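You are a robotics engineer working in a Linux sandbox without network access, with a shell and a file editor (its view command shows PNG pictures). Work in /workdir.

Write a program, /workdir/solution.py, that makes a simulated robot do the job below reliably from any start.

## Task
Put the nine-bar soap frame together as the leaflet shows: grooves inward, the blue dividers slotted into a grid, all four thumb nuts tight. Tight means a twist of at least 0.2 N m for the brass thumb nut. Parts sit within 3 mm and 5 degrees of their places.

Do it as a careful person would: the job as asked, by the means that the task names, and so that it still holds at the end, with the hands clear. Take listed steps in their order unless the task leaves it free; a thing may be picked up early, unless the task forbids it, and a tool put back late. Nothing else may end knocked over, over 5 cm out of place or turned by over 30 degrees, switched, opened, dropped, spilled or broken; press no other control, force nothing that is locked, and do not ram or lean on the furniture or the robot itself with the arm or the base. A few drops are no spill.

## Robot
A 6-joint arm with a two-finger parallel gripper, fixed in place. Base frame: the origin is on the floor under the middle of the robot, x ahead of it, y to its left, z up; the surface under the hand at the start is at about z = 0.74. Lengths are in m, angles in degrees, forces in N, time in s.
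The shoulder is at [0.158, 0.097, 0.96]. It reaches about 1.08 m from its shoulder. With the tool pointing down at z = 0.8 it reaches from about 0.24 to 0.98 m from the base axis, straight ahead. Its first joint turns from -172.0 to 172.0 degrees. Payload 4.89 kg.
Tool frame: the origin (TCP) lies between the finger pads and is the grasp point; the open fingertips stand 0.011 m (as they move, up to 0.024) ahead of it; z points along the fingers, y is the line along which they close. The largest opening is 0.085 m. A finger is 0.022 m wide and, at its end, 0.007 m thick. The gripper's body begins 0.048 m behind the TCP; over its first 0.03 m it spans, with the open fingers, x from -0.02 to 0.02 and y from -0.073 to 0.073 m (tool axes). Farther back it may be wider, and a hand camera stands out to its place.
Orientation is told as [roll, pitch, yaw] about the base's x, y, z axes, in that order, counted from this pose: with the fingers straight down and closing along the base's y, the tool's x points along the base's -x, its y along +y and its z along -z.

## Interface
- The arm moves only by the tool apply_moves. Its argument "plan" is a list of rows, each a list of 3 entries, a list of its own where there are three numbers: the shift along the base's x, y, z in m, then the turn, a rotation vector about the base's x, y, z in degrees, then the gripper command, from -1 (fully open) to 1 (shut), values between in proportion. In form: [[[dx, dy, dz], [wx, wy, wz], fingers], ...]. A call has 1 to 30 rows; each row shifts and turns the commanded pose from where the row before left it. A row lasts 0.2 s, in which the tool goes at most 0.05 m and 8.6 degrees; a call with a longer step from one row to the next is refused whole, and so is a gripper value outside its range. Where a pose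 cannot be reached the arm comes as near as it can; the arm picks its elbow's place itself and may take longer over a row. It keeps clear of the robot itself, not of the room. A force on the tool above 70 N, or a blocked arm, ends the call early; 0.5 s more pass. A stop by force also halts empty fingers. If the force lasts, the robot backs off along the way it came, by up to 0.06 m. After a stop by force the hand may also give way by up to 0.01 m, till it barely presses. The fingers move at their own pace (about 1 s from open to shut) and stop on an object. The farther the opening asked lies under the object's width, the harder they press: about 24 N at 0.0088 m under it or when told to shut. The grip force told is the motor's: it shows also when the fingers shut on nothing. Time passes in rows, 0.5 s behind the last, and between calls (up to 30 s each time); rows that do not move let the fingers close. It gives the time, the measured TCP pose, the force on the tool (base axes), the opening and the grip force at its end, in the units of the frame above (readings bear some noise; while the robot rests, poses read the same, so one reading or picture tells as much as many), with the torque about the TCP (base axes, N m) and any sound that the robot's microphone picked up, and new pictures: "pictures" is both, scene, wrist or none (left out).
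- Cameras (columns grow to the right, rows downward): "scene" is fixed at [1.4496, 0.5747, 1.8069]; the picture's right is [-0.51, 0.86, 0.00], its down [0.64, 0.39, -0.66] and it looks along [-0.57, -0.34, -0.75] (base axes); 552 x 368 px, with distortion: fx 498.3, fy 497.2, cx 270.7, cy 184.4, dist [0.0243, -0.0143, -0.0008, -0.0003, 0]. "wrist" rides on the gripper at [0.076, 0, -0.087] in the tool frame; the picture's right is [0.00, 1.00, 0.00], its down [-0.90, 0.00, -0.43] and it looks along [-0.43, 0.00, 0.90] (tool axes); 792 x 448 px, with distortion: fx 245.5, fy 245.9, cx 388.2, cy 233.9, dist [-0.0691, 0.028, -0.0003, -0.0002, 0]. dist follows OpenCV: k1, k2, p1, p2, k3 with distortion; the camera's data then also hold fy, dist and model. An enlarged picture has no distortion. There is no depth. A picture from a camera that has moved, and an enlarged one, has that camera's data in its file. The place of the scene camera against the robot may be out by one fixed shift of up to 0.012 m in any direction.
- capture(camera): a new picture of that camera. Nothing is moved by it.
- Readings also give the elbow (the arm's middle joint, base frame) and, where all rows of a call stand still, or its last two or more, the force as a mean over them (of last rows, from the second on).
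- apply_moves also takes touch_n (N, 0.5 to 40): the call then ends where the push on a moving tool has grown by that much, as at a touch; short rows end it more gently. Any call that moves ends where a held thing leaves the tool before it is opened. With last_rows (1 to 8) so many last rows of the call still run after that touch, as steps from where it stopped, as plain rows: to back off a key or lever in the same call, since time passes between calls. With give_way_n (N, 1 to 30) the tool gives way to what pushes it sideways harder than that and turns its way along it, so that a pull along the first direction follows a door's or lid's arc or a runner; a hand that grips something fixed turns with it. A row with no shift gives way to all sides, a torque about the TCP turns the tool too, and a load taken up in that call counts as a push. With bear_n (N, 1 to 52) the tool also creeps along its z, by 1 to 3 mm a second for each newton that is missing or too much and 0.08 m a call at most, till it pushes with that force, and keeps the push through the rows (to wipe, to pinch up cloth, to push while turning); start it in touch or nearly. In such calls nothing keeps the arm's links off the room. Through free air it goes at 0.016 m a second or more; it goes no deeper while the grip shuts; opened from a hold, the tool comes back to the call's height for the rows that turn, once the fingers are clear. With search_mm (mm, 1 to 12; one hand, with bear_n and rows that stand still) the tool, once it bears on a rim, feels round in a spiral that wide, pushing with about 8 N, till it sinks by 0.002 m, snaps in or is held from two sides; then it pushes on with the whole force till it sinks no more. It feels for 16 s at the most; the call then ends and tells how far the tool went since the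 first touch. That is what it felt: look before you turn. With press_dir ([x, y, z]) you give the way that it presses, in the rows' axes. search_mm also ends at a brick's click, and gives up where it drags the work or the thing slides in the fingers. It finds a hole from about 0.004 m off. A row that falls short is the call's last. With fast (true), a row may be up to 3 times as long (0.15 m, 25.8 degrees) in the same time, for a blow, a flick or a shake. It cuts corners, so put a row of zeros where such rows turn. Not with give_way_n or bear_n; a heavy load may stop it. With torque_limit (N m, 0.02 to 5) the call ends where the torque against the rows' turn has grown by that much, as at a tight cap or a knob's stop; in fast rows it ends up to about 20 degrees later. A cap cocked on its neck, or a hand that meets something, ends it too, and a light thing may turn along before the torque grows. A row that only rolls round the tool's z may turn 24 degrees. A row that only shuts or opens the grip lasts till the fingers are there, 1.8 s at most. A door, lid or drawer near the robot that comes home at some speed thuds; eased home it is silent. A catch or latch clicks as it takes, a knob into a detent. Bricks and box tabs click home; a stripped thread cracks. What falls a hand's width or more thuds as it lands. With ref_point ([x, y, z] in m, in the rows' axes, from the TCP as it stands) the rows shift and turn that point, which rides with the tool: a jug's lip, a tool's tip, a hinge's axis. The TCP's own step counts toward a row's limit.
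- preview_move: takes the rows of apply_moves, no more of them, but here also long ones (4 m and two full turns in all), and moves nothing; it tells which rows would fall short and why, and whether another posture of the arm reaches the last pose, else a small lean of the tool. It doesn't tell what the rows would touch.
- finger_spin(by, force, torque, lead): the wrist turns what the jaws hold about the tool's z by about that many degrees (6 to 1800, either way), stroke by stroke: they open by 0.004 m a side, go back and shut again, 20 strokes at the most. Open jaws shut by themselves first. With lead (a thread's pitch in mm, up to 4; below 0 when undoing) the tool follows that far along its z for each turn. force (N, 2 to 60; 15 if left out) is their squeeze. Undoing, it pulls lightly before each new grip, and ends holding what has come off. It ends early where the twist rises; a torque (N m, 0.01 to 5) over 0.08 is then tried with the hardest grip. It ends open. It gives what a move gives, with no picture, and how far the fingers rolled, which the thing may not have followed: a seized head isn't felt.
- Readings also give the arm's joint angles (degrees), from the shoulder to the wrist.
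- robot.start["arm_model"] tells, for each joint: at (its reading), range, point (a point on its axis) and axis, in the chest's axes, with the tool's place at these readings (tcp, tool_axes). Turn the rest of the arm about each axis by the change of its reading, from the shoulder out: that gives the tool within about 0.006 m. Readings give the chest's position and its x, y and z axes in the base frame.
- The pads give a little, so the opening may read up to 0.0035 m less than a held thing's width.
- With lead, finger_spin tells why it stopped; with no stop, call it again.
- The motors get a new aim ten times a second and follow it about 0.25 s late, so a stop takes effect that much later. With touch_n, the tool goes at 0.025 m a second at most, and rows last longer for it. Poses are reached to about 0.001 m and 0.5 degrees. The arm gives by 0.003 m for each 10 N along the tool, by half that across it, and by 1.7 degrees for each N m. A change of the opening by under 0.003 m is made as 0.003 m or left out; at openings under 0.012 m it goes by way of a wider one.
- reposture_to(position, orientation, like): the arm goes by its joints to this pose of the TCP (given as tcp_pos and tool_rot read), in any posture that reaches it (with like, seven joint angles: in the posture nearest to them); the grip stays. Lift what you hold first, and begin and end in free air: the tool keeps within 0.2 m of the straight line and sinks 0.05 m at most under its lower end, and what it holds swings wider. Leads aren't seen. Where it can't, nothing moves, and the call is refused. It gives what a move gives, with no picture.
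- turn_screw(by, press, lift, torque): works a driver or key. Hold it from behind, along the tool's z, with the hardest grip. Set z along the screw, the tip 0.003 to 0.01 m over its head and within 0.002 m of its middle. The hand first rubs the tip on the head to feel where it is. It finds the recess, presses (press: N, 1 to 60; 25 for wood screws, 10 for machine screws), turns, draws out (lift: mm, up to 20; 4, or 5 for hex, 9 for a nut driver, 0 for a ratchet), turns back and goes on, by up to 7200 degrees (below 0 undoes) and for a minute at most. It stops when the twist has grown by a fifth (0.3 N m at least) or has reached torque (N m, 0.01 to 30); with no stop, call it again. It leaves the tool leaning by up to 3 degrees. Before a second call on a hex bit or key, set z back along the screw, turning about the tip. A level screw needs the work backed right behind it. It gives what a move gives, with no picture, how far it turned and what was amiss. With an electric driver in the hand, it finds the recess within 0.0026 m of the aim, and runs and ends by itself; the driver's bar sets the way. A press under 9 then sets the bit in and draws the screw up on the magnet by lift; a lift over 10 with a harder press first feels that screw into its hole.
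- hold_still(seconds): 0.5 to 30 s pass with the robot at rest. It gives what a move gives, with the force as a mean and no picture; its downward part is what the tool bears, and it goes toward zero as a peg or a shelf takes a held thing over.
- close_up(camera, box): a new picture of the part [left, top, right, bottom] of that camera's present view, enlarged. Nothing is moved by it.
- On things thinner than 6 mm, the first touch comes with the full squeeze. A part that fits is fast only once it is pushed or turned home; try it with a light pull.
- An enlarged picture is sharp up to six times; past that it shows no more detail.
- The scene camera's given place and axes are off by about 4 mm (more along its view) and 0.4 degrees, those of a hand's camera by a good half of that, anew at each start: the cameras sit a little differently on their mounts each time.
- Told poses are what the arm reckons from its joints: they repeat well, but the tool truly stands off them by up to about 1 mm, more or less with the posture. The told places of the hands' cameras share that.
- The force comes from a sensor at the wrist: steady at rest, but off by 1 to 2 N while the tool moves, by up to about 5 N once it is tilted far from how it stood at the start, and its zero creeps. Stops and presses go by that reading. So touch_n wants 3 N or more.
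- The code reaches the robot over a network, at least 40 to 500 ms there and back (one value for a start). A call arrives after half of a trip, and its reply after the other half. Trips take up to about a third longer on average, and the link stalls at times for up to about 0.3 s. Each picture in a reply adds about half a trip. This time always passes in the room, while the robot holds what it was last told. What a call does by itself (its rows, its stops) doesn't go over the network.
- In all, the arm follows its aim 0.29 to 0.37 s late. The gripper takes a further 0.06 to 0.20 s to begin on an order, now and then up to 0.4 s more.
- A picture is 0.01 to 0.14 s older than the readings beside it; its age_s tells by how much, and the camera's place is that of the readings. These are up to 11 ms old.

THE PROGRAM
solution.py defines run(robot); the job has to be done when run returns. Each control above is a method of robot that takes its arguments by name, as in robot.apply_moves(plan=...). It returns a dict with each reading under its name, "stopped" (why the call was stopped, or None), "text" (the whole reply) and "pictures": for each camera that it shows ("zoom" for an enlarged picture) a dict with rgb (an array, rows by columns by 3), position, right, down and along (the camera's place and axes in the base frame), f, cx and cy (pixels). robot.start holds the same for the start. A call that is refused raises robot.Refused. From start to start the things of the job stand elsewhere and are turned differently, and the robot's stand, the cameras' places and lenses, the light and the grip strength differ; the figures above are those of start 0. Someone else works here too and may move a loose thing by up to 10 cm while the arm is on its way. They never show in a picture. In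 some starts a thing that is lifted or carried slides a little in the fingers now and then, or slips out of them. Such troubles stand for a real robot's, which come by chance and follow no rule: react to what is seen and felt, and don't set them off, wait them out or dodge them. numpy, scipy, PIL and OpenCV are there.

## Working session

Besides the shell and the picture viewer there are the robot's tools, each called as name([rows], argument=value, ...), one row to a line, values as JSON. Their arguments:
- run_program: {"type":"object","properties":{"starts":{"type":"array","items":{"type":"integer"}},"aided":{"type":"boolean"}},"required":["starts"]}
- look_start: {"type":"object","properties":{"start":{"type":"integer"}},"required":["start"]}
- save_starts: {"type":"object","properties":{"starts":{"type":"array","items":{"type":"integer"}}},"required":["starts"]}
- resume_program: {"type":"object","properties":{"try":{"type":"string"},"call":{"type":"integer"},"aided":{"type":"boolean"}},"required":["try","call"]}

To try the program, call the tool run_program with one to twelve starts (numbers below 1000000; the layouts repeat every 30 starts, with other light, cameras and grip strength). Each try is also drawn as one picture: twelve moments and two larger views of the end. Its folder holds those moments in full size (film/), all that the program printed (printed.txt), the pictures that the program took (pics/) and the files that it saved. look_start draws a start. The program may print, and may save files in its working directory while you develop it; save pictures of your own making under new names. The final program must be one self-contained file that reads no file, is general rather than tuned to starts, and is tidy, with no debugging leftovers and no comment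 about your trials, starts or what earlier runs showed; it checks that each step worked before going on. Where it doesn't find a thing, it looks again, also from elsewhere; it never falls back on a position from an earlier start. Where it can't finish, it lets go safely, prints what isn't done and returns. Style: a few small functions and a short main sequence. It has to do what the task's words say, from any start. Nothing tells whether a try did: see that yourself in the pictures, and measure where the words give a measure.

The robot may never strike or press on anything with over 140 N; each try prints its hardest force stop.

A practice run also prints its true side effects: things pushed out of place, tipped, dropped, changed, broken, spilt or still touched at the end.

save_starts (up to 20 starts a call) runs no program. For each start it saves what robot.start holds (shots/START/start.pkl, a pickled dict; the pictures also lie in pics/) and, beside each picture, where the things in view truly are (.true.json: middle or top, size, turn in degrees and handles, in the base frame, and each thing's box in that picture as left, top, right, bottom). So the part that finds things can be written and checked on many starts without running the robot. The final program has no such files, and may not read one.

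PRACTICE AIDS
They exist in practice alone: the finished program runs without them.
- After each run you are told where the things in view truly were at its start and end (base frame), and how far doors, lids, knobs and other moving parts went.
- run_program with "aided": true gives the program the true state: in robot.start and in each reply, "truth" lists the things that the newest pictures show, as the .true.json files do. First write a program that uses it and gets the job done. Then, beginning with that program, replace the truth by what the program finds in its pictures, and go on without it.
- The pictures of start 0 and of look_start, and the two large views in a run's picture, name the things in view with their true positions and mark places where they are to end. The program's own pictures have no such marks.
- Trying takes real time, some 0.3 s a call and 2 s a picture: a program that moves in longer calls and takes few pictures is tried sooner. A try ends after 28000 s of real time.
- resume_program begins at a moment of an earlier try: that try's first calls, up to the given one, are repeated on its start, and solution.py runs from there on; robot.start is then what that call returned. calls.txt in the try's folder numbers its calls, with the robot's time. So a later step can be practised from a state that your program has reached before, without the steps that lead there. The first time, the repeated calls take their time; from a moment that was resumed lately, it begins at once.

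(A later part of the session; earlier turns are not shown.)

View /workdir/pics/m.png

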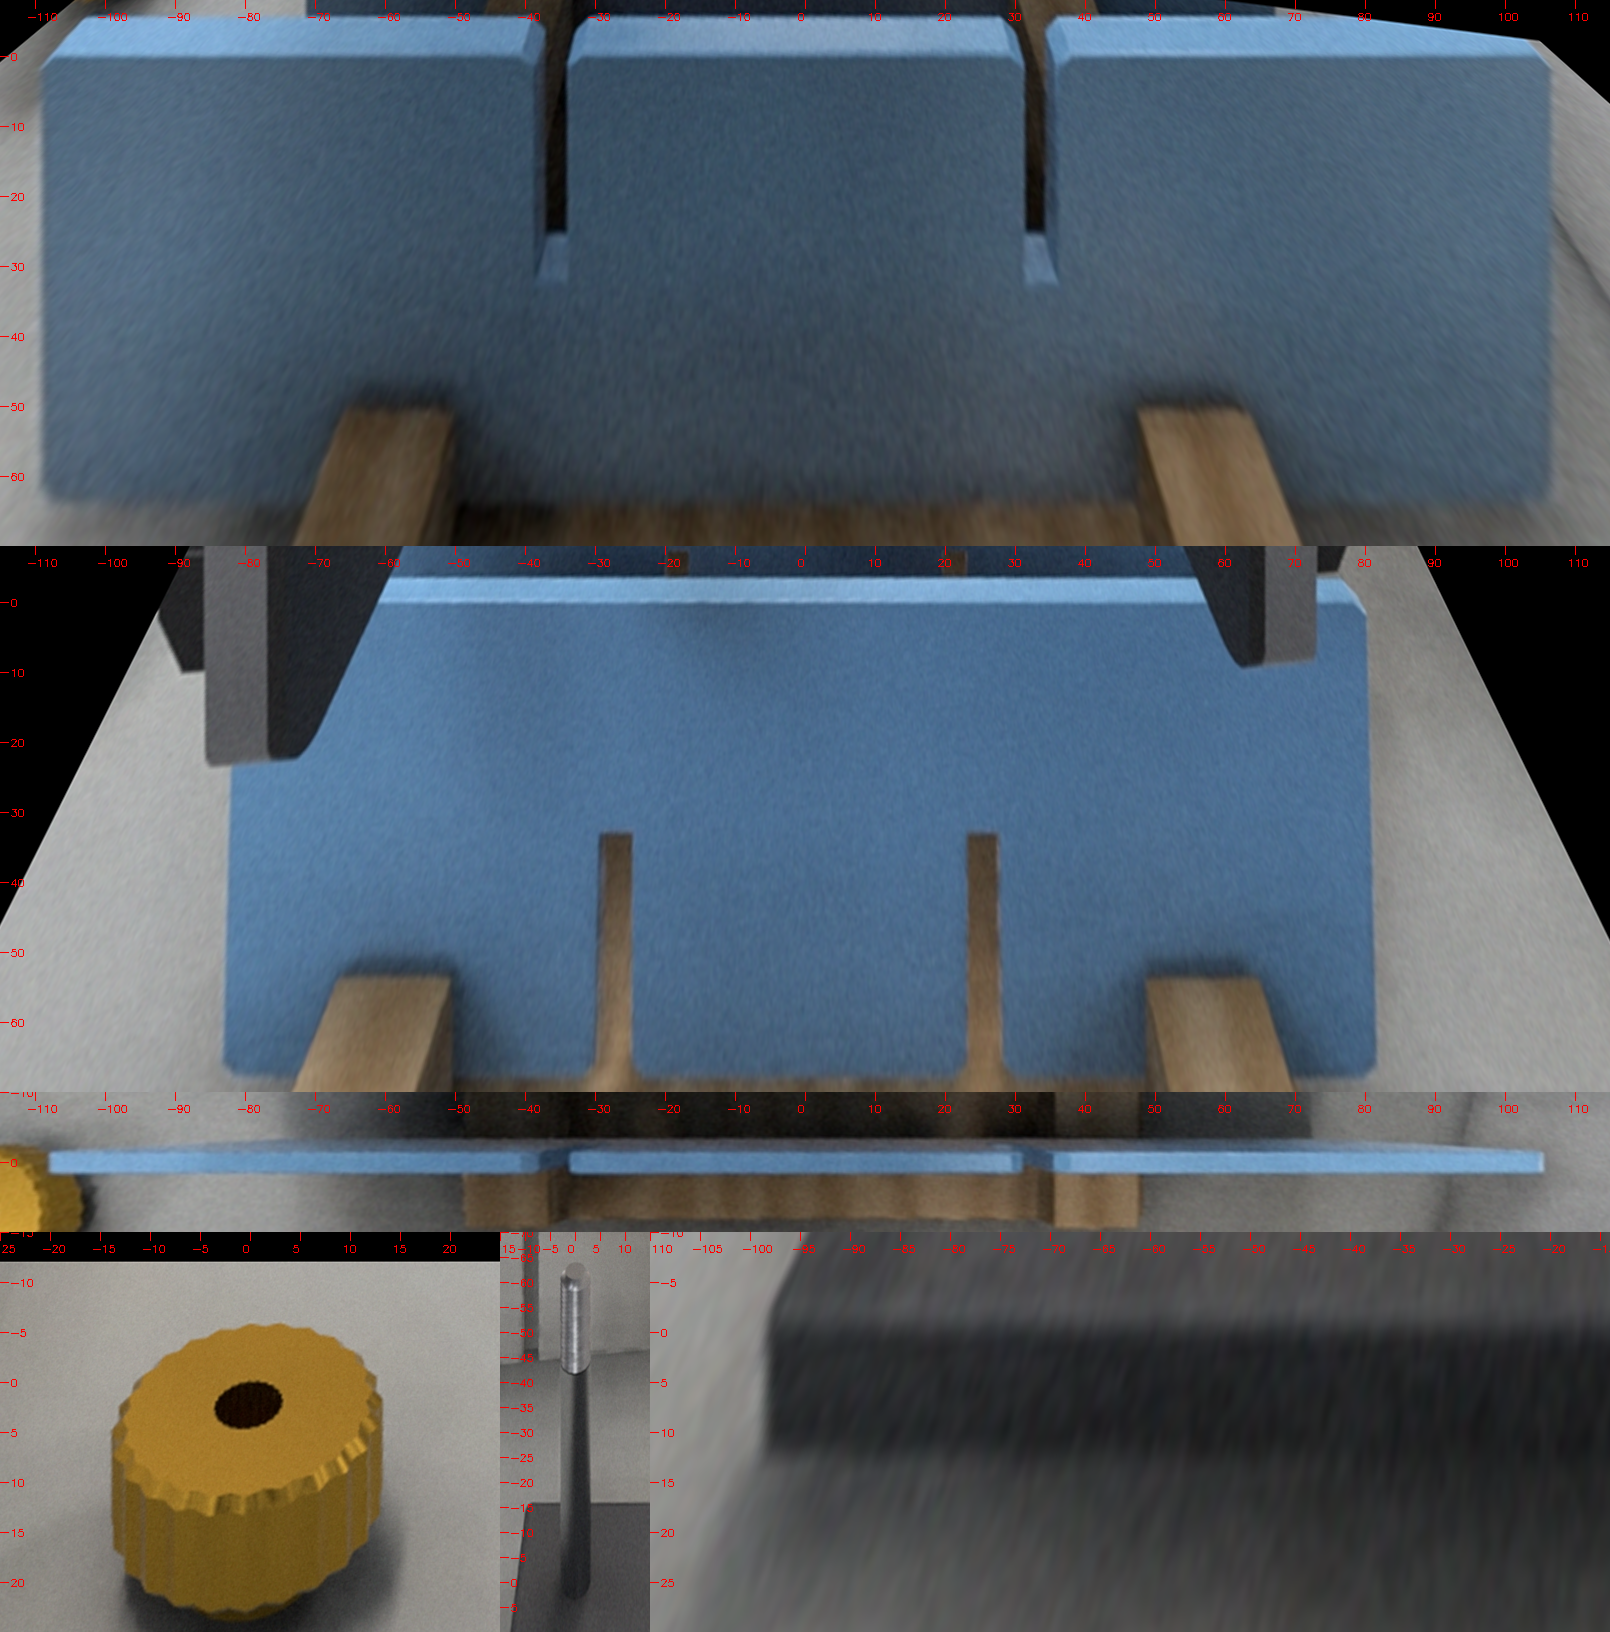

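```bash
cd /workdir && ls && ls dev && wc -l dev/*.py
```

```text
dev
lay.py
mont.py
pics
runs
shots
solution.py
start0
summ.py
summ.txt
truthlib.py
base0.npy
build.py
lib.py
mount0.npy
p1_geom.py
p2_shapes.py
p3_vision.py
p4_arm.py
p5_cam.py
pic.py
t1.py
t2.py
t3.py
t4.py
x_survey.py
    6 dev/build.py
   26 dev/lib.py
  100 dev/p1_geom.py
   90 dev/p2_shapes.py
  213 dev/p3_vision.py
  100 dev/p4_arm.py
   41 dev/p5_cam.py
   25 dev/pic.py
    9 dev/t1.py
   25 dev/t2.py
   14 dev/t3.py
    9 dev/t4.py
   38 dev/x_survey.py
  696 total
```

```bash
cd /workdir/dev && cat p1_geom.py p2_shapes.py p3_vision.py
```

```text
"""Assembles the nine-bar soap frame: long walls, end walls, dividers, thumb nuts.

Every part is found by fitting its known edges to camera pictures. Poses are 4x4 matrices in the
robot's base frame; a part's own frame lies in the middle of its top face, x along its length and
y toward its grooves.
"""
from dataclasses import dataclass
from itertools import product

import cv2
import numpy as np
from scipy.ndimage import gaussian_filter1d, map_coordinates
from scipy.spatial.transform import Rotation

MM = 0.001
TABLE_Z = 0.74
UP = np.array([0.0, 0.0, 1.0])


# ---------------------------------------------------------------- poses

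def pose(position=(0, 0, 0), turn=(0, 0, 0)):
    """The pose with this position and this rotation vector in degrees."""
    matrix = np.eye(4)
    matrix[:3, :3] = Rotation.from_rotvec(turn, degrees=True).as_matrix()
    matrix[:3, 3] = position
    return matrix


def level(x, y, z, yaw=0.0):
    return pose((x, y, z), (0, 0, yaw))


def moved(matrix, shift, turn=(0, 0, 0)):
    """The pose shifted, and turned about its own origin, along the base's axes."""
    return pose(place_of(matrix) + shift, turn) @ pose(-place_of(matrix)) @ matrix


def place_of(matrix):
    return matrix[:3, 3]


def turn_of(matrix):
    return Rotation.from_matrix(matrix[:3, :3]).as_rotvec(degrees=True)


def yaw_of(matrix):
    return np.degrees(np.arctan2(matrix[1, 0], matrix[0, 0]))


def tilt_of(matrix):
    return np.degrees(np.arccos(np.clip(abs(matrix[2, 2]), 0, 1)))


def carry(matrix, points):
    return np.asarray(points) @ matrix[:3, :3].T + matrix[:3, 3]


def inverse(matrix):
    return np.linalg.inv(matrix)


def unit(vectors):
    return vectors / (np.linalg.norm(vectors, axis=-1, keepdims=True) + 1e-12)


def dot(a, b):
    return np.sum(a * b, axis=-1)


def wrapped(angle, period=360.0):
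    return (angle + period / 2) % period - period / 2


@dataclass
class Box:
    """A solid block: the pose of its middle and its half sizes."""
    pose: np.ndarray
    half: np.ndarray

    def distance(self, points):
        beyond = np.abs(carry(inverse(self.pose), points)) - self.half
        return np.linalg.norm(np.maximum(beyond, 0), axis=-1) + np.minimum(beyond.max(axis=-1), 0)

    def hides(self, eye, points):
        """Which of the points lie behind the block, seen from the eye."""
        back = inverse(self.pose)
        start = carry(back, eye)
        ray = carry(back, points) - start + 1e-12
        ends = np.stack([(-self.half - start) / ray, (self.half - start) / ray])
        enter, leave = ends.min(axis=0).max(axis=-1), ends.max(axis=0).min(axis=-1)
        return (enter < leave) & (leave > 0) & (enter < 1 - 4 * MM / np.linalg.norm(ray, axis=-1))


def block(frame, xs, ys, zs):
    """The block that spans these ranges, in mm, along the axes of the frame."""
    spans = np.array([xs, ys, zs]) * MM
    return Box(frame @ pose(spans.mean(axis=1)), np.abs(spans[:, 1] - spans[:, 0]) / 2)


# ---------------------------------------------------------------- the parts of the kit (mm)

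STUDS = [(x, y) for x in (-131, 131) for y in (-88, 88)]
BASE_THICKNESS, STUD_HEIGHT = 16, 62
WHITE, BLUE, BRASS = (0.33, 0.34, 0.33), (-0.25, 0.25, 1.0), (0.8, 0.5, -1.0)


def edge(a, b, rounding=0.0, face=UP):
    """Sample rows [point, direction, outward, face normal, rounding] of the edge from a to b.

    The face lies to the left of the edge, seen along its normal from outside.
    """
    a, b = np.array(a, float), np.array(b, float)
    count = max(4, int(np.linalg.norm(b - a) / 3))
    along = unit(b - a)
    points = a + np.linspace(0, 1, count + 2)[1:-1, None] * (b - a)
    rest = np.concatenate([along, np.cross(along, face), face, [rounding * MM]])
    return np.hstack([points * MM, np.tile(rest, (count, 1))])


def outline(corners, rounding=0.0):
    """The edges of a top face with these corners, given anticlockwise."""
    return np.vstack([edge((*a, 0), (*b, 0), rounding) for a, b in zip(corners, corners[1:] + corners[:1])])


def circle(centre, radius, count, rounding=0.0, hole=False, face=UP):
    angles = np.linspace(0, 2 * np.pi, count, endpoint=False)
    spokes = np.stack([np.cos(angles), np.sin(angles), 0 * angles], axis=1)
    outward = -spokes if hole else spokes
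    return np.hstack([(centre + radius * spokes) * MM, np.cross(face, outward), outward,
                      np.tile([*face, rounding * MM], (count, 1))])


def strip_top(left, right, left_rounding, right_rounding):
    """The edges of a stretch of a divider's top between two chamfered ends."""
    return np.vstack([edge((left + 2, -1.5, 0), (right - 2, -1.5, 0), 0.2),
                      edge((right - 2, 1.5, 0), (left + 2, 1.5, 0), 0.2),
                      edge((right, -1.5, 0), (right, 1.5, 0), right_rounding),
                      edge((left, 1.5, 0), (left, -1.5, 0), left_rounding)])


def rectangle(left, right, width):
    return [(left, -width / 2), (right, -width / 2), (right, width / 2), (left, width / 2)]


def grooved(length, width, grooves):
    """The corners of a wall's top, with grooves (middle, width, depth) in its +y side."""
    corners = rectangle(-length / 2, length / 2, width)
    for middle, wide, deep in sorted(grooves + [(-m, w, d) for m, w, d in grooves], reverse=True):
        corners[-1:-1] = [(middle + wide / 2, width / 2), (middle + wide / 2, width / 2 - deep),
                          (middle - wide / 2, width / 2 - deep), (middle - wide / 2, width / 2)]
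    return corners


@dataclass(eq=False)
class Shape:
    """A kind of part; colour weighs the channels so that it is brighter than what borders it."""
    name: str
    size: tuple
    colour: tuple
    edges: np.ndarray
    rest_z: float


BASE = Shape("frame base", (290, 200, BASE_THICKNESS), tuple(-c for c in WHITE),
             outline(rectangle(-145, 145, 200), 1.0), TABLE_Z + BASE_THICKNESS * MM)
LONG_WALL = Shape("long wall", (290, 20, 50), WHITE,
                  np.vstack([outline(grooved(290, 20, [(112.5, 16.5, 5), (35, 4.6, 4)]), 0.4),
                             *(circle((x, 0, 0), 3.75, 16, hole=True) for x in (-131, 131))]),
                  TABLE_Z + 50 * MM)
END_WALL = Shape("end wall", (164, 15, 50), WHITE, outline(grooved(164, 15, [(26, 4.6, 4)]), 0.4),
                 TABLE_Z + 50 * MM)
LONG_DIVIDER = Shape("long divider", (216, 3, 64), BLUE,
                     np.vstack([strip_top(-108, -37.3, 3, 2.2), strip_top(-32.7, 32.7, 2.2, 2.2),
                                strip_top(37.3, 108, 2.2, 3)]), TABLE_Z + 72 * MM)
SHORT_DIVIDER = Shape("short divider", (162, 3, 64), BLUE, strip_top(-81, 81, 3, 3), TABLE_Z + 72 * MM)
NUT = Shape("thumb nut", (26, 26, 16), BRASS,
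            np.vstack([circle((0, 0, 0), 12.7, 48, 1.4), circle((0, 0, 0), 3.3, 24, hole=True)]), TABLE_Z + 16 * MM)


@dataclass(eq=False)
class Part:
    shape: Shape
    pose: np.ndarray

    def box(self):
        length, width, height = self.shape.size
        return block(self.pose, (-length / 2, length / 2), (-width / 2, width / 2), (-height, 0))


# ---------------------------------------------------------------- fitting edges to pictures

class View:
    """A picture with its camera; mount is the correction of the camera's told pose."""

    def __init__(self, picture, mount=None, blockers=()):
        self.image = np.asarray(picture["rgb"], np.float32)
        self.told = np.eye(4)
        self.told[:3, :3] = Rotation.from_matrix(
            np.column_stack([picture[axis] for axis in ("right", "down", "along")])).as_matrix()
        self.told[:3, 3] = picture["position"]
        self.mount = np.eye(4) if mount is None else mount
        self.focal = np.array([picture["f"], picture.get("fy", picture["f"])])
        self.centre = np.array([picture["cx"], picture["cy"]]) - 0.5
        self.lens = picture.get("dist", np.zeros(5))
        self.blockers = list(blockers)

    @property
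    def pose(self):
        return self.told @ self.mount

    def pixels(self, points):
        local = carry(inverse(self.pose), points)
        depth = np.maximum(local[..., 2], 1e-3)
        x, y = np.clip(local[..., 0] / depth, -3, 3), np.clip(local[..., 1] / depth, -3, 3)
        k1, k2, p1, p2, k3 = self.lens
        r2 = x * x + y * y
        inner = np.minimum(r2, 3.5)
        gain = 1 + inner * (k1 + inner * (k2 + inner * k3))
        bent = np.stack([x * gain + 2 * p1 * x * y + p2 * (r2 + 2 * x * x),
                         y * gain + 2 * p2 * x * y + p1 * (r2 + 2 * y * y)], axis=-1)
        return self.centre + self.focal * bent

    def shows(self, points, others=()):
        pixels = self.pixels(points)
        shown = np.all((pixels > 3) & (pixels < np.array(self.image.shape[1::-1]) - 4), axis=-1)
        for box in [*self.blockers, *others]:
            shown &= ~box.hides(place_of(self.pose), points)
        return shown


def seen_edges(view, part, others):
    """The part's edge samples in this view: points in its frame, pixels, and pixels per m outward."""
    points, along, outward, face, rounding = np.split(part.shape.edges, [3, 6, 9, 12], axis=1)
    ray = unit(carry(inverse(part.pose), place_of(view.pose)) - points)
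    across = unit(np.cross(along, ray))
    flank = dot(ray, outward) > 0
    points = points - rounding * (outward + face) + rounding * np.where(flank[:, None], unit(outward + face), across)
    placed = carry(part.pose, points)
    keep = view.shows(placed, others) & (dot(ray, face) > 0.15) & ~(flank & (rounding[:, 0] > 0.9 * MM))
    pixels = view.pixels(placed)
    tangent = unit(view.pixels(carry(part.pose, points + 0.1 * MM * along)) - pixels)
    step = (view.pixels(carry(part.pose, points + 0.1 * MM * across)) - pixels) / (0.1 * MM)
    step -= dot(step, tangent)[:, None] * tangent
    return points[keep], pixels[keep], step[keep]


def edge_profiles(view, colour, pixels, normals, reach):
    """Offsets up to reach pixels across each edge sample, and how steeply the colour falls there."""
    offsets = np.arange(-np.ceil(reach) - 1, np.ceil(reach) + 1.1, 0.5)
    grey = view.image @ np.float32(colour)
    line = pixels[:, None] + offsets[:, None] * normals[:, None]
    aside = normals[:, None, ::-1] * (1, -1)
    values = np.mean([map_coordinates(grey, (line + k * aside).T[::-1], order=1, mode="nearest").T
                      for k in (-1, 0, 1)], axis=0)
    return offsets, -2 * gaussian_filter1d(values, 1.6, axis=1, order=1, mode="nearest")


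def find_edges(view, part, others, reach):
    """Where the picture has the part's edges, searched within reach (m) of where they should be."""
    points, pixels, step = seen_edges(view, part, others)
    if len(points) == 0:
        return points, pixels, step, np.zeros(0)
    normals, span = unit(step), np.maximum(np.linalg.norm(step, axis=1) * reach, 1.5)[:, None]
    offsets, fall = edge_profiles(view, part.shape.colour, pixels, normals, span.max())
    left, middle, right = fall[:, :-2], fall[:, 1:-1], fall[:, 2:]
    peaks = (middle >= left) & (middle > right) & (np.abs(offsets[1:-1]) <= span)
    merit = np.where(peaks, np.sqrt(np.maximum(middle, 0)) * (1 - 0.6 * (offsets[1:-1] / span) ** 2), 0)
    rows, best = np.arange(len(points)), merit.argmax(axis=1)
    left, middle, right = left[rows, best], middle[rows, best], right[rows, best]
    offset = offsets[best + 1] + 0.25 * (left - right) / np.minimum(left - 2 * middle + right, -1e-6)
    trust = np.where(merit[rows, best] > 0, np.clip((middle - 1.5) / 5, 0, 1), 0)
    return points, pixels + np.clip(offset, -span[:, 0], span[:, 0])[:, None] * normals, step, trust


def nudge(change):
    """The small pose given as three shifts in mm and three turns in degrees."""
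    return pose(change[:3] * MM, change[3:])


def change_of(matrix):
    return np.concatenate([place_of(matrix) / MM, turn_of(matrix)])


def edge_equations(view, part, others, reach):
    """Misfits in mm, their weights, and their slopes for a nudge of the part and of the camera."""
    points, found, step, trust = find_edges(view, part, others, reach)
    placed, gauge = carry(part.pose, points), step / (dot(step, step)[:, None] * MM)
    pixels = view.pixels(placed)
    misfit = dot(found - pixels, gauge)
    slope = np.stack([dot(view.pixels(placed + 0.01 * MM * axis) - pixels, gauge) / 0.01 for axis in np.eye(3)], axis=1)
    slopes = []
    for frame in (part.pose, view.pose):
        local = slope @ frame[:3, :3]
        slopes.append(np.hstack([local, np.radians(np.cross(carry(inverse(frame), placed) / MM, local))]))
    pixel_size = np.linalg.norm(gauge, axis=1)
    limit = np.maximum(reach / MM, 1.2 * pixel_size)
    weight = trust * np.maximum(1 - (misfit / limit) ** 2, 0) ** 2
    return misfit, weight, 1 / (0.3 ** 2 + pixel_size ** 2), slopes[0], -slopes[1]


def fit(views, parts, spread, reach=2 * MM, others=(), calibrate=False):
    """Moves the parts, as one rigid body, onto their edges in the views.

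    spread tells how far (mm and degrees, about the first part's axes) they may lie from their present
    pose. With calibrate the camera's mount is fitted too. Returns the share of edge samples that match.
    """
    start, mount = parts[0].pose, views[0].mount
    prior = 1 / np.concatenate([spread, [3, 3, 3, 0.4, 0.4, 0.4] if calibrate else [1e-4] * 6]) ** 2
    for now in np.geomspace(reach, 0.5 * MM, 6)[[0, 0, 1, 2, 3, 4, 5, 5]]:
        normal = np.diag(prior)
        pull = -prior * np.concatenate([change_of(inverse(start) @ parts[0].pose),
                                        change_of(inverse(mount) @ views[0].mount)])
        weights = []
        for view, part in product(views, parts):
            hiding = [*others, *(other.box() for other in parts if other is not part)]
            misfit, weight, sharpness, of_part, of_camera = edge_equations(view, part, hiding, now)
            slopes = np.hstack([of_part @ adjoint(inverse(part.pose) @ parts[0].pose), of_camera])
            normal += slopes.T @ (slopes * (weight * sharpness)[:, None])
            pull += slopes.T @ (misfit * weight * sharpness)
            weights.append(weight)
        change = np.linalg.solve(normal, pull)
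        motion = parts[0].pose @ nudge(change[:6]) @ inverse(parts[0].pose)
        for part in parts:
            part.pose = motion @ part.pose
        for view in views if calibrate else ():
            view.mount = view.mount @ nudge(change[6:])
    weights = np.concatenate(weights)
    return np.sum(weights > 0.2) / max(len(weights), 20)


def adjoint(matrix):
    """Tells a nudge about one frame as a nudge about another; matrix is the first seen from the second."""
    rotation = matrix[:3, :3]
    lever = np.radians(np.cross(place_of(matrix) / MM, rotation.T).T)
    return np.block([[rotation, lever], [np.zeros((3, 3)), rotation]])


# ---------------------------------------------------------------- searching pictures for a part

def grid_about(centre, half, step, z):
    offsets = np.arange(-round(half / step), round(half / step) + 1) * step
    xs, ys = np.meshgrid(centre[0] + offsets, centre[1] + offsets)
    return np.stack([xs, ys, np.full_like(xs, z)], axis=-1)


def from_above(view, points):
    """The view's colours at a grid of points."""
    pixels = view.pixels(points).astype(np.float32)
    shrink = np.linalg.norm(np.diff(pixels[len(pixels) // 2], axis=0), axis=1)[len(pixels) // 2]
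    image = cv2.GaussianBlur(view.image, (0, 0), max(0.4 * shrink, 0.3))
    return cv2.remap(image, pixels[..., 0], pixels[..., 1], cv2.INTER_LINEAR)


def edge_field(views, colour, points, others):
    """For a level grid of points: the direction in which the colour falls there, up to length 1."""
    total, count = 0, 0
    for view in views:
        grey = cv2.GaussianBlur(from_above(view, points) @ np.float32(colour), (0, 0), 0.8)
        fall = -np.stack(np.gradient(grey)[::-1], axis=-1)
        shown = view.shows(points, others)[..., None]
        total = total + shown * fall / (np.linalg.norm(fall, axis=-1, keepdims=True) + 4)
        count = count + shown
    return np.float32(total / np.maximum(count, 1))


def edge_stencil(edges, yaw, step):
    """A two-channel kernel that averages an edge field along these edges, turned by yaw."""
    turn = level(0, 0, 0, yaw)[:2, :2]
    spots, outward = edges[:, :2] @ turn.T / step, edges[:, 6:8] @ turn.T
    half = np.ceil(np.abs(spots).max(axis=0)).astype(int) + 1
    stencil = np.zeros((2 * half[1] + 1, 2 * half[0] + 1, 2), np.float32)
    low = np.floor(spots).astype(int)
    for corner in product((0, 1), repeat=2):
        share = np.prod(1 - np.abs(spots - low - corner), axis=1, keepdims=True)
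        np.add.at(stencil, tuple((low + corner + half).T[::-1]), share * outward / len(edges))
    return stencil


def search(views, shape, centre, half, step, z=None, others=(), yaws=None, most=6):
    """The likeliest level poses of a shape within half (m) of the centre, as (score, Part), best first."""
    z = shape.rest_z if z is None else z
    radius = shape.size[0] * MM / 2
    points = grid_about(centre, half + radius, step, z)
    field = edge_field(views, shape.colour, points, others)
    if yaws is None:
        yaws = [0.0] if shape is NUT else np.arange(0, 180, np.degrees(1.5 * step / radius))
    best, best_yaw = np.full(points.shape[:2], -1.0), np.zeros(points.shape[:2])
    for yaw in yaws:
        stencil = edge_stencil(shape.edges, yaw, step)
        score = sum(cv2.filter2D(field[..., k], -1, stencil[..., k], borderType=cv2.BORDER_CONSTANT) for k in (0, 1))
        best_yaw[score > best] = yaw
        best = np.maximum(best, score)
    best[np.abs(points[..., :2] - centre[:2]).max(axis=-1) > half] = -1
    found = []
    while len(found) < most and best.max() > 0:
        spot = np.unravel_index(best.argmax(), best.shape)
        part = Part(shape, level(*points[spot], best_yaw[spot]))
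        found.append((best[spot], part))
        best[part.box().distance(points) < 12 * MM] = -1
    return found
```

```bash
cd /workdir/dev && cat p4_arm.py p5_cam.py x_survey.py lib.py pic.py build.py; ls ../runs/008_start0/pics; cat ../truthlib.py
```

```text
# ---------------------------------------------------------------- the arm

POINTING_DOWN = pose(turn=(0, 180, 0))
UPPER_ARM, FOREARM, WRIST_ASIDE, WRIST_AHEAD, HAND_LENGTH = 0.425, 0.392, 0.134, 0.1, 0.242
TRAVEL_Z = 0.90
OVER_LEAFLET_Z = 1.08


def hand_down(position, yaw, lean=(0, 0, 0)):
    """The tool's pose with the fingers down, turned by yaw and then leant by a rotation vector."""
    return pose(position, lean) @ level(0, 0, 0, yaw) @ POINTING_DOWN


def yaw_and_lean(tool):
    axis = np.cross(-UP, tool[:3, 2])
    lean = unit(axis) * tilt_of(tool)
    return yaw_of(pose(turn=-lean) @ tool @ POINTING_DOWN), lean


@dataclass
class Posture:
    """How the arm stands for a pose of the tool."""
    slack: float
    swing: float
    roll: float
    wrist: np.ndarray

    def is_possible(self, spare=2 * MM):
        return spare < self.slack < 0.62 and abs(self.swing) < 165 and abs(self.roll) < 170


class Arm:
    """Moves the robot and keeps its last readings."""

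    def __init__(self, robot):
        self.robot, self.reply = robot, robot.start
        self.shoulder = np.add(robot.start["chest position"], robot.start["arm_model"]["point"][0])
        self.aim, self.opening = self.tool, 0.085

    @property
    def tool(self):
        turn = Rotation.from_euler("xyz", self.reply["tool_rot"], degrees=True).as_rotvec(degrees=True)
        return pose(self.reply["tcp_pos"], turn) @ POINTING_DOWN

    @property
    def width(self):
        return self.reply["grip_width"]

    def posture(self, tool):
        """The reach left over, the first and last joint's angles, and points along the wrist's housings."""
        ahead, fingers = tool[:3, 2], tool[:3, 1]
        centre = place_of(tool) - HAND_LENGTH * ahead
        x, y, _ = centre - self.shoulder
        swing = np.arctan2(y, x) - np.arcsin(min(WRIST_ASIDE / np.hypot(x, y), 1))
        aside = np.array([-np.sin(swing), np.cos(swing), 0])
        outward = unit(np.cross(ahead, aside))
        knee = centre - WRIST_AHEAD * outward
        slack = UPPER_ARM + FOREARM - np.linalg.norm(knee - WRIST_ASIDE * aside - self.shoulder)
        roll = np.arctan2(fingers @ outward, fingers @ np.cross(outward, ahead))
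        wrist = np.vstack([np.linspace(knee - 0.15 * aside, knee, 8), np.linspace(knee, centre, 4),
                           np.linspace(centre, centre + 0.14 * ahead, 5)])
        return Posture(slack, np.degrees(swing), np.degrees(roll), wrist)

    def path(self, start, goal, step, turn_step):
        """Poses along a straight line; the hand turns the way round that its last joint allows."""
        ends = []
        for tool in (start, goal):
            (yaw, lean), posture = yaw_and_lean(tool), self.posture(tool)
            free_yaw = posture.swing - posture.roll
            ends.append(np.array([*place_of(tool), free_yaw + wrapped(yaw - free_yaw), *lean]))
        change = ends[1] - ends[0]
        count = max(np.linalg.norm(change[:3]) / step, (abs(change[3]) + np.linalg.norm(change[4:])) / turn_step)
        return [hand_down(v[:3], v[3], v[4:]) for v in np.linspace(*ends, int(count) + 2)[1:]]

    def follow(self, poses, **options):
        """Goes through the poses, one a row. Returns why it stopped early, or None."""
        for first in range(0, len(poses), 30):
            rows = []
            for goal in poses[first:first + 30]:
                shift = np.round(place_of(goal) - place_of(self.aim), 4)
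                turn = np.round(turn_of(goal @ inverse(self.aim)), 2)
                rows.append([shift.tolist(), turn.tolist(), float(np.clip(1 - self.opening / 0.0425, -1, 1))])
                self.aim = moved(self.aim, shift, turn)
            self.reply = self.robot.apply_moves(plan=rows, **options)
            if self.reply["stopped"]:
                self.aim = self.tool
                return self.reply["stopped"]
        return None

    def move(self, *goals, step=0.04, turn_step=8.0, **options):
        poses = [self.aim]
        for goal in goals:
            poses += self.path(poses[-1], goal, step, turn_step)
        return self.follow(poses[1:] + poses[-1:], **options)

    def set_opening(self, opening):
        self.opening = opening
        return self.follow([self.aim])


# ---------------------------------------------------------------- the hand's camera

class Eye:
    """The camera on the hand, with the correction of its mount."""

    def __init__(self, arm):
        self.arm, self.mount = arm, np.eye(4)
        self.picture = arm.robot.start["pictures"]["wrist"]
        self.seat = inverse(arm.tool) @ View(self.picture).told

    def tool_in(self, view):
        return view.told @ inverse(self.seat)

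    def look(self, points=None):
        """An enlarged picture of these points, or of all that lies ahead of the fingers."""
        height, width = self.picture["rgb"].shape[:2]
        box = np.array([0, 0, width, 0.8 * height])
        if points is not None:
            plain = View(self.picture, self.mount)
            plain.told = self.arm.tool @ self.seat
            pixels = plain.pixels(points)
            low, high = np.clip([pixels.min(axis=0) - 12, pixels.max(axis=0) + 12], box[:2], box[2:])
            size = np.maximum(high - low, (width / 6, height / 6))
            corner = np.clip((low + high - size) / 2, 0, (width, height) - size)
            box = np.concatenate([corner, corner + size])
        reply = self.arm.robot.close_up(camera="wrist", box=[int(v) for v in box])
        view = View(reply["pictures"]["zoom"], self.mount)
        view.blockers = hand_blocks(self.tool_in(view), self.arm.width)
        return view


def hand_blocks(tool, opening):
    """Blocks that cover the gripper."""
    gap, tip = opening / MM / 2, 25
    blocks = [block(tool, (-24, 24), (-75, 75), (-75, -45))]
    for side in (-1, 1):
        blocks += [block(tool, (-13, 13), (side * (gap - 1), side * (gap + 11)), (-20, tip)),
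                   block(tool, (-21, 21), (side * max(gap - 12, 0), side * (gap + 42)), (-45, -14))]
    return blocks


def run(robot):
    np.set_printoptions(precision=2,suppress=True,linewidth=200)
    arm=Arm(robot); eye=Eye(arm)
    T=[t for t in robot.start['truth'] if t['name']=='frame base'][0]
    c=np.array(T['centre']); 
    arm.opening=0.03
    p=place_of(arm.tool); arm.move(shifted(arm.tool,(0,0,max(OVER_LEAFLET_Z-p[2],0))))
    r=c[:2]-arm.shoulder[:2]; spot=arm.shoulder[:2]+unit(r)*min(np.linalg.norm(r),.8)
    sw=arm.posture(hand_down((*spot,1.08),0)).swing
    mid=sw+wrapped(T['yaw']-sw,180)
    ya=mid+90; yb=mid-90
    if abs(ya-sw)>168: ya=sw+168
    if abs(yb-sw)>168: yb=sw-168
    for z,yaw in ((1.08,ya),(.91,ya),(.91,mid),(.91,yb),(1.08,yb)):
        s=arm.move(hand_down((*spot,z),yaw)); po=arm.posture(arm.tool)
        print(s,arm.reply['joint angles'],round(po.swing,1),round(po.roll,1),round(po.slack,3))
        if z>1: eye.look()
        else: eye.look(carry(level(*c[:2],.756,T['yaw']),[(x*.16,y*.115,0) for x in(-1,1) for y in (-1,1)]))
    if abs(c[0]-.694)<.002:
        rng=np.random.default_rng(0)
        for method in ('plain','back','dither','slowback'):
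            out=[]
            for k in range(5):
                goal=hand_down((.68+.03*k,.05,.9),10*k)
                arm.move(goal); errs=[]
                for i in range(5):
                    e=np.concatenate([(place_of(goal)-place_of(arm.tool))/MM,turn_of(goal@inverse(arm.tool))]); errs.append(e)
                    if method=='plain':
                        a=shifted(arm.aim,e[:3]*MM); a[:3,:3]=(pose(turn=e[3:])@a)[:3,:3]; arm.follow([a,a])
                    elif method in('back','slowback'):
                        a=shifted(arm.aim,e[:3]*MM*.7); a[:3,:3]=(pose(turn=e[3:]*.7)@a)[:3,:3]
                        b=lambda f:shifted(a,np.array((0,2,3))*MM*f)@pose(turn=(f*1.0,f*.5,f*2))
                        arm.follow([b(1),b(1),b(.5),a,a] if method=='back' else [b(1),b(1),b(.8),b(.6),b(.4),b(.2),a,a])
                    else:
                        b=lambda f:shifted(goal,np.array((1.5,1.5,1.5))*MM*f)@pose(turn=(f*1.0,f*1,f*1.2))
                        arm.follow([b(f) for f in (1,1,-.8,-.8,.6,.6,-.45,-.45,.3,.3,-.15,0,0)])
                out.append(errs)
            out=np.array(out); print(method); print(np.sqrt((out**2).mean(0))); print(out[0])
import glob,os
_d=os.path.dirname(os.path.abspath(__file__))
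exec(''.join(open(f).read() for f in sorted(glob.glob(_d+'/p[0-9]*.py'))))
from pic import load,save,rect,ax
def overlay(view,parts,others=(),sc=2,reach=0.7*MM):
    im=cv2.resize(view.image.astype(np.uint8),None,fx=sc,fy=sc,interpolation=cv2.INTER_CUBIC)
    for p in parts:
        oth=[*others,*(o.box() for o in parts if o is not p)]
        _,px,_=seen_edges(view,p,oth)
        if len(px)==0: continue
        m,w,*_=edge_equations(view,p,oth,reach)
        for q,ww in zip(px,w):
            cv2.circle(im,tuple(np.round(((q+.5)*sc-.5)*16).astype(int)),20,(0,255,0) if ww>.2 else (255,0,0),-1,cv2.LINE_AA,4)
    return im
def show(T): return '%s yaw %.2f rp %s'%(np.round(place_of(T)*1000,2),yaw_of(T),np.round(turn_of(level(0,0,0,-yaw_of(T))@T)[:2],2))
def rectv(v,T,axes,xr,yr,ppm,grid=5):
    xs=np.arange(xr[0],xr[1],1/ppm); ys=np.arange(yr[0],yr[1],1/ppm)
    P=carry(T,xs[None,:,None]*np.array(axes[0])/1000+ys[:,None,None]*np.array(axes[1])/1000)
    uv=v.pixels(P).astype(np.float32)
    im=cv2.remap(v.image.astype(np.uint8),uv[...,0],uv[...,1],cv2.INTER_CUBIC)
    for x in range(int(np.ceil(xr[0]/grid))*grid,int(xr[1]),grid):
        u=int(round((x-xr[0])*ppm)); cv2.line(im,(u,0),(u,8),(255,0,0),1); cv2.putText(im,str(x),(u-8,20),0,.35,(255,0,0),1)
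    for y in range(int(np.ceil(yr[0]/grid))*grid,int(yr[1]),grid):
        u=int(round((y-yr[0])*ppm)); cv2.line(im,(0,u),(8,u),(255,0,0),1); cv2.putText(im,str(y),(10,u+4),0,.35,(255,0,0),1)
    return im
np.set_printoptions(precision=2,suppress=True,linewidth=200)
import json,numpy as np,cv2
def load(path):
    d=json.load(open(path.replace('.png','.json')))
    d={k:(np.array(v,float) if isinstance(v,list) else v) for k,v in d.items()}
    d['rgb']=cv2.imread(path)[:,:,::-1].copy(); return d
def proj(c,P):
    q=np.asarray(P)-c['position']; z=q@c['along']; x=q@c['right']/z; y=q@c['down']/z
    if 'dist' in c:
        k1,k2,p1,p2,k3=c['dist']; r2=x*x+y*y; k=1+r2*(k1+r2*(k2+r2*k3))
        x,y=x*k+2*p1*x*y+p2*(r2+2*x*x), y*k+p1*(r2+2*y*y)+2*p2*x*y
    return np.stack([c['cx']+c['f']*x,c['cy']+c.get('fy',c['f'])*y],-1)
def rect(c,O,U,V,xr,yr,ppm,grid=5):
    xs=np.arange(xr[0],xr[1],1/ppm); ys=np.arange(yr[0],yr[1],1/ppm)
    P=np.array(O)+xs[None,:,None]*np.array(U)/1000+ys[:,None,None]*np.array(V)/1000
    uv=proj(c,P).astype(np.float32)
    im=cv2.remap(c['rgb'],uv[...,0],uv[...,1],cv2.INTER_CUBIC)
    if grid:
        for x in range(int(np.ceil(xr[0]/grid))*grid,int(xr[1]),grid):
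            u=int(round((x-xr[0])*ppm)); cv2.line(im,(u,0),(u,8),(255,0,0),1); cv2.putText(im,str(x),(u-8,20),0,.35,(255,0,0),1)
        for y in range(int(np.ceil(yr[0]/grid))*grid,int(yr[1]),grid):
            u=int(round((y-yr[0])*ppm)); cv2.line(im,(0,u),(8,u),(255,0,0),1); cv2.putText(im,str(y),(10,u+4),0,.35,(255,0,0),1)
    return im
def ax(yaw):
    a=np.radians(yaw); return np.array([np.cos(a),np.sin(a),0]),np.array([-np.sin(a),np.cos(a),0])
def save(p,im): cv2.imwrite(p,im[:,:,::-1])
import glob,sys,os
d=os.path.dirname(os.path.abspath(__file__))
src=''.join(open(f).read() for f in sorted(glob.glob(d+'/p[0-9]*.py'))).rstrip('\n')+'\n'
for extra in sys.argv[1:]: src+='\n\n'+open(os.path.join(d,extra)).read()
compile(src,'solution.py','exec')
open(d+'/../solution.py','w').write(src); print(len(src.splitlines()),'lines')
000_scene.json
000_scene.png
000_wrist.json
000_wrist.png
003_zoom.json
003_zoom.png
006_zoom.json
006_zoom.png
008_zoom.json
008_zoom.png
011_zoom.json
011_zoom.png
013_zoom.json
013_zoom.png
import json,pickle,numpy as np
def things(s):
    th={}
    for cam in ('scene','wrist'):
        for t in json.load(open(f'/workdir/shots/{s}/pics/000_{cam}.true.json'))['things']:
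            th[(t['name'],tuple(t['centre']))]=t
    return list(th.values())
def start(s): return pickle.load(open(f'/workdir/shots/{s}/start.pkl','rb'))
```

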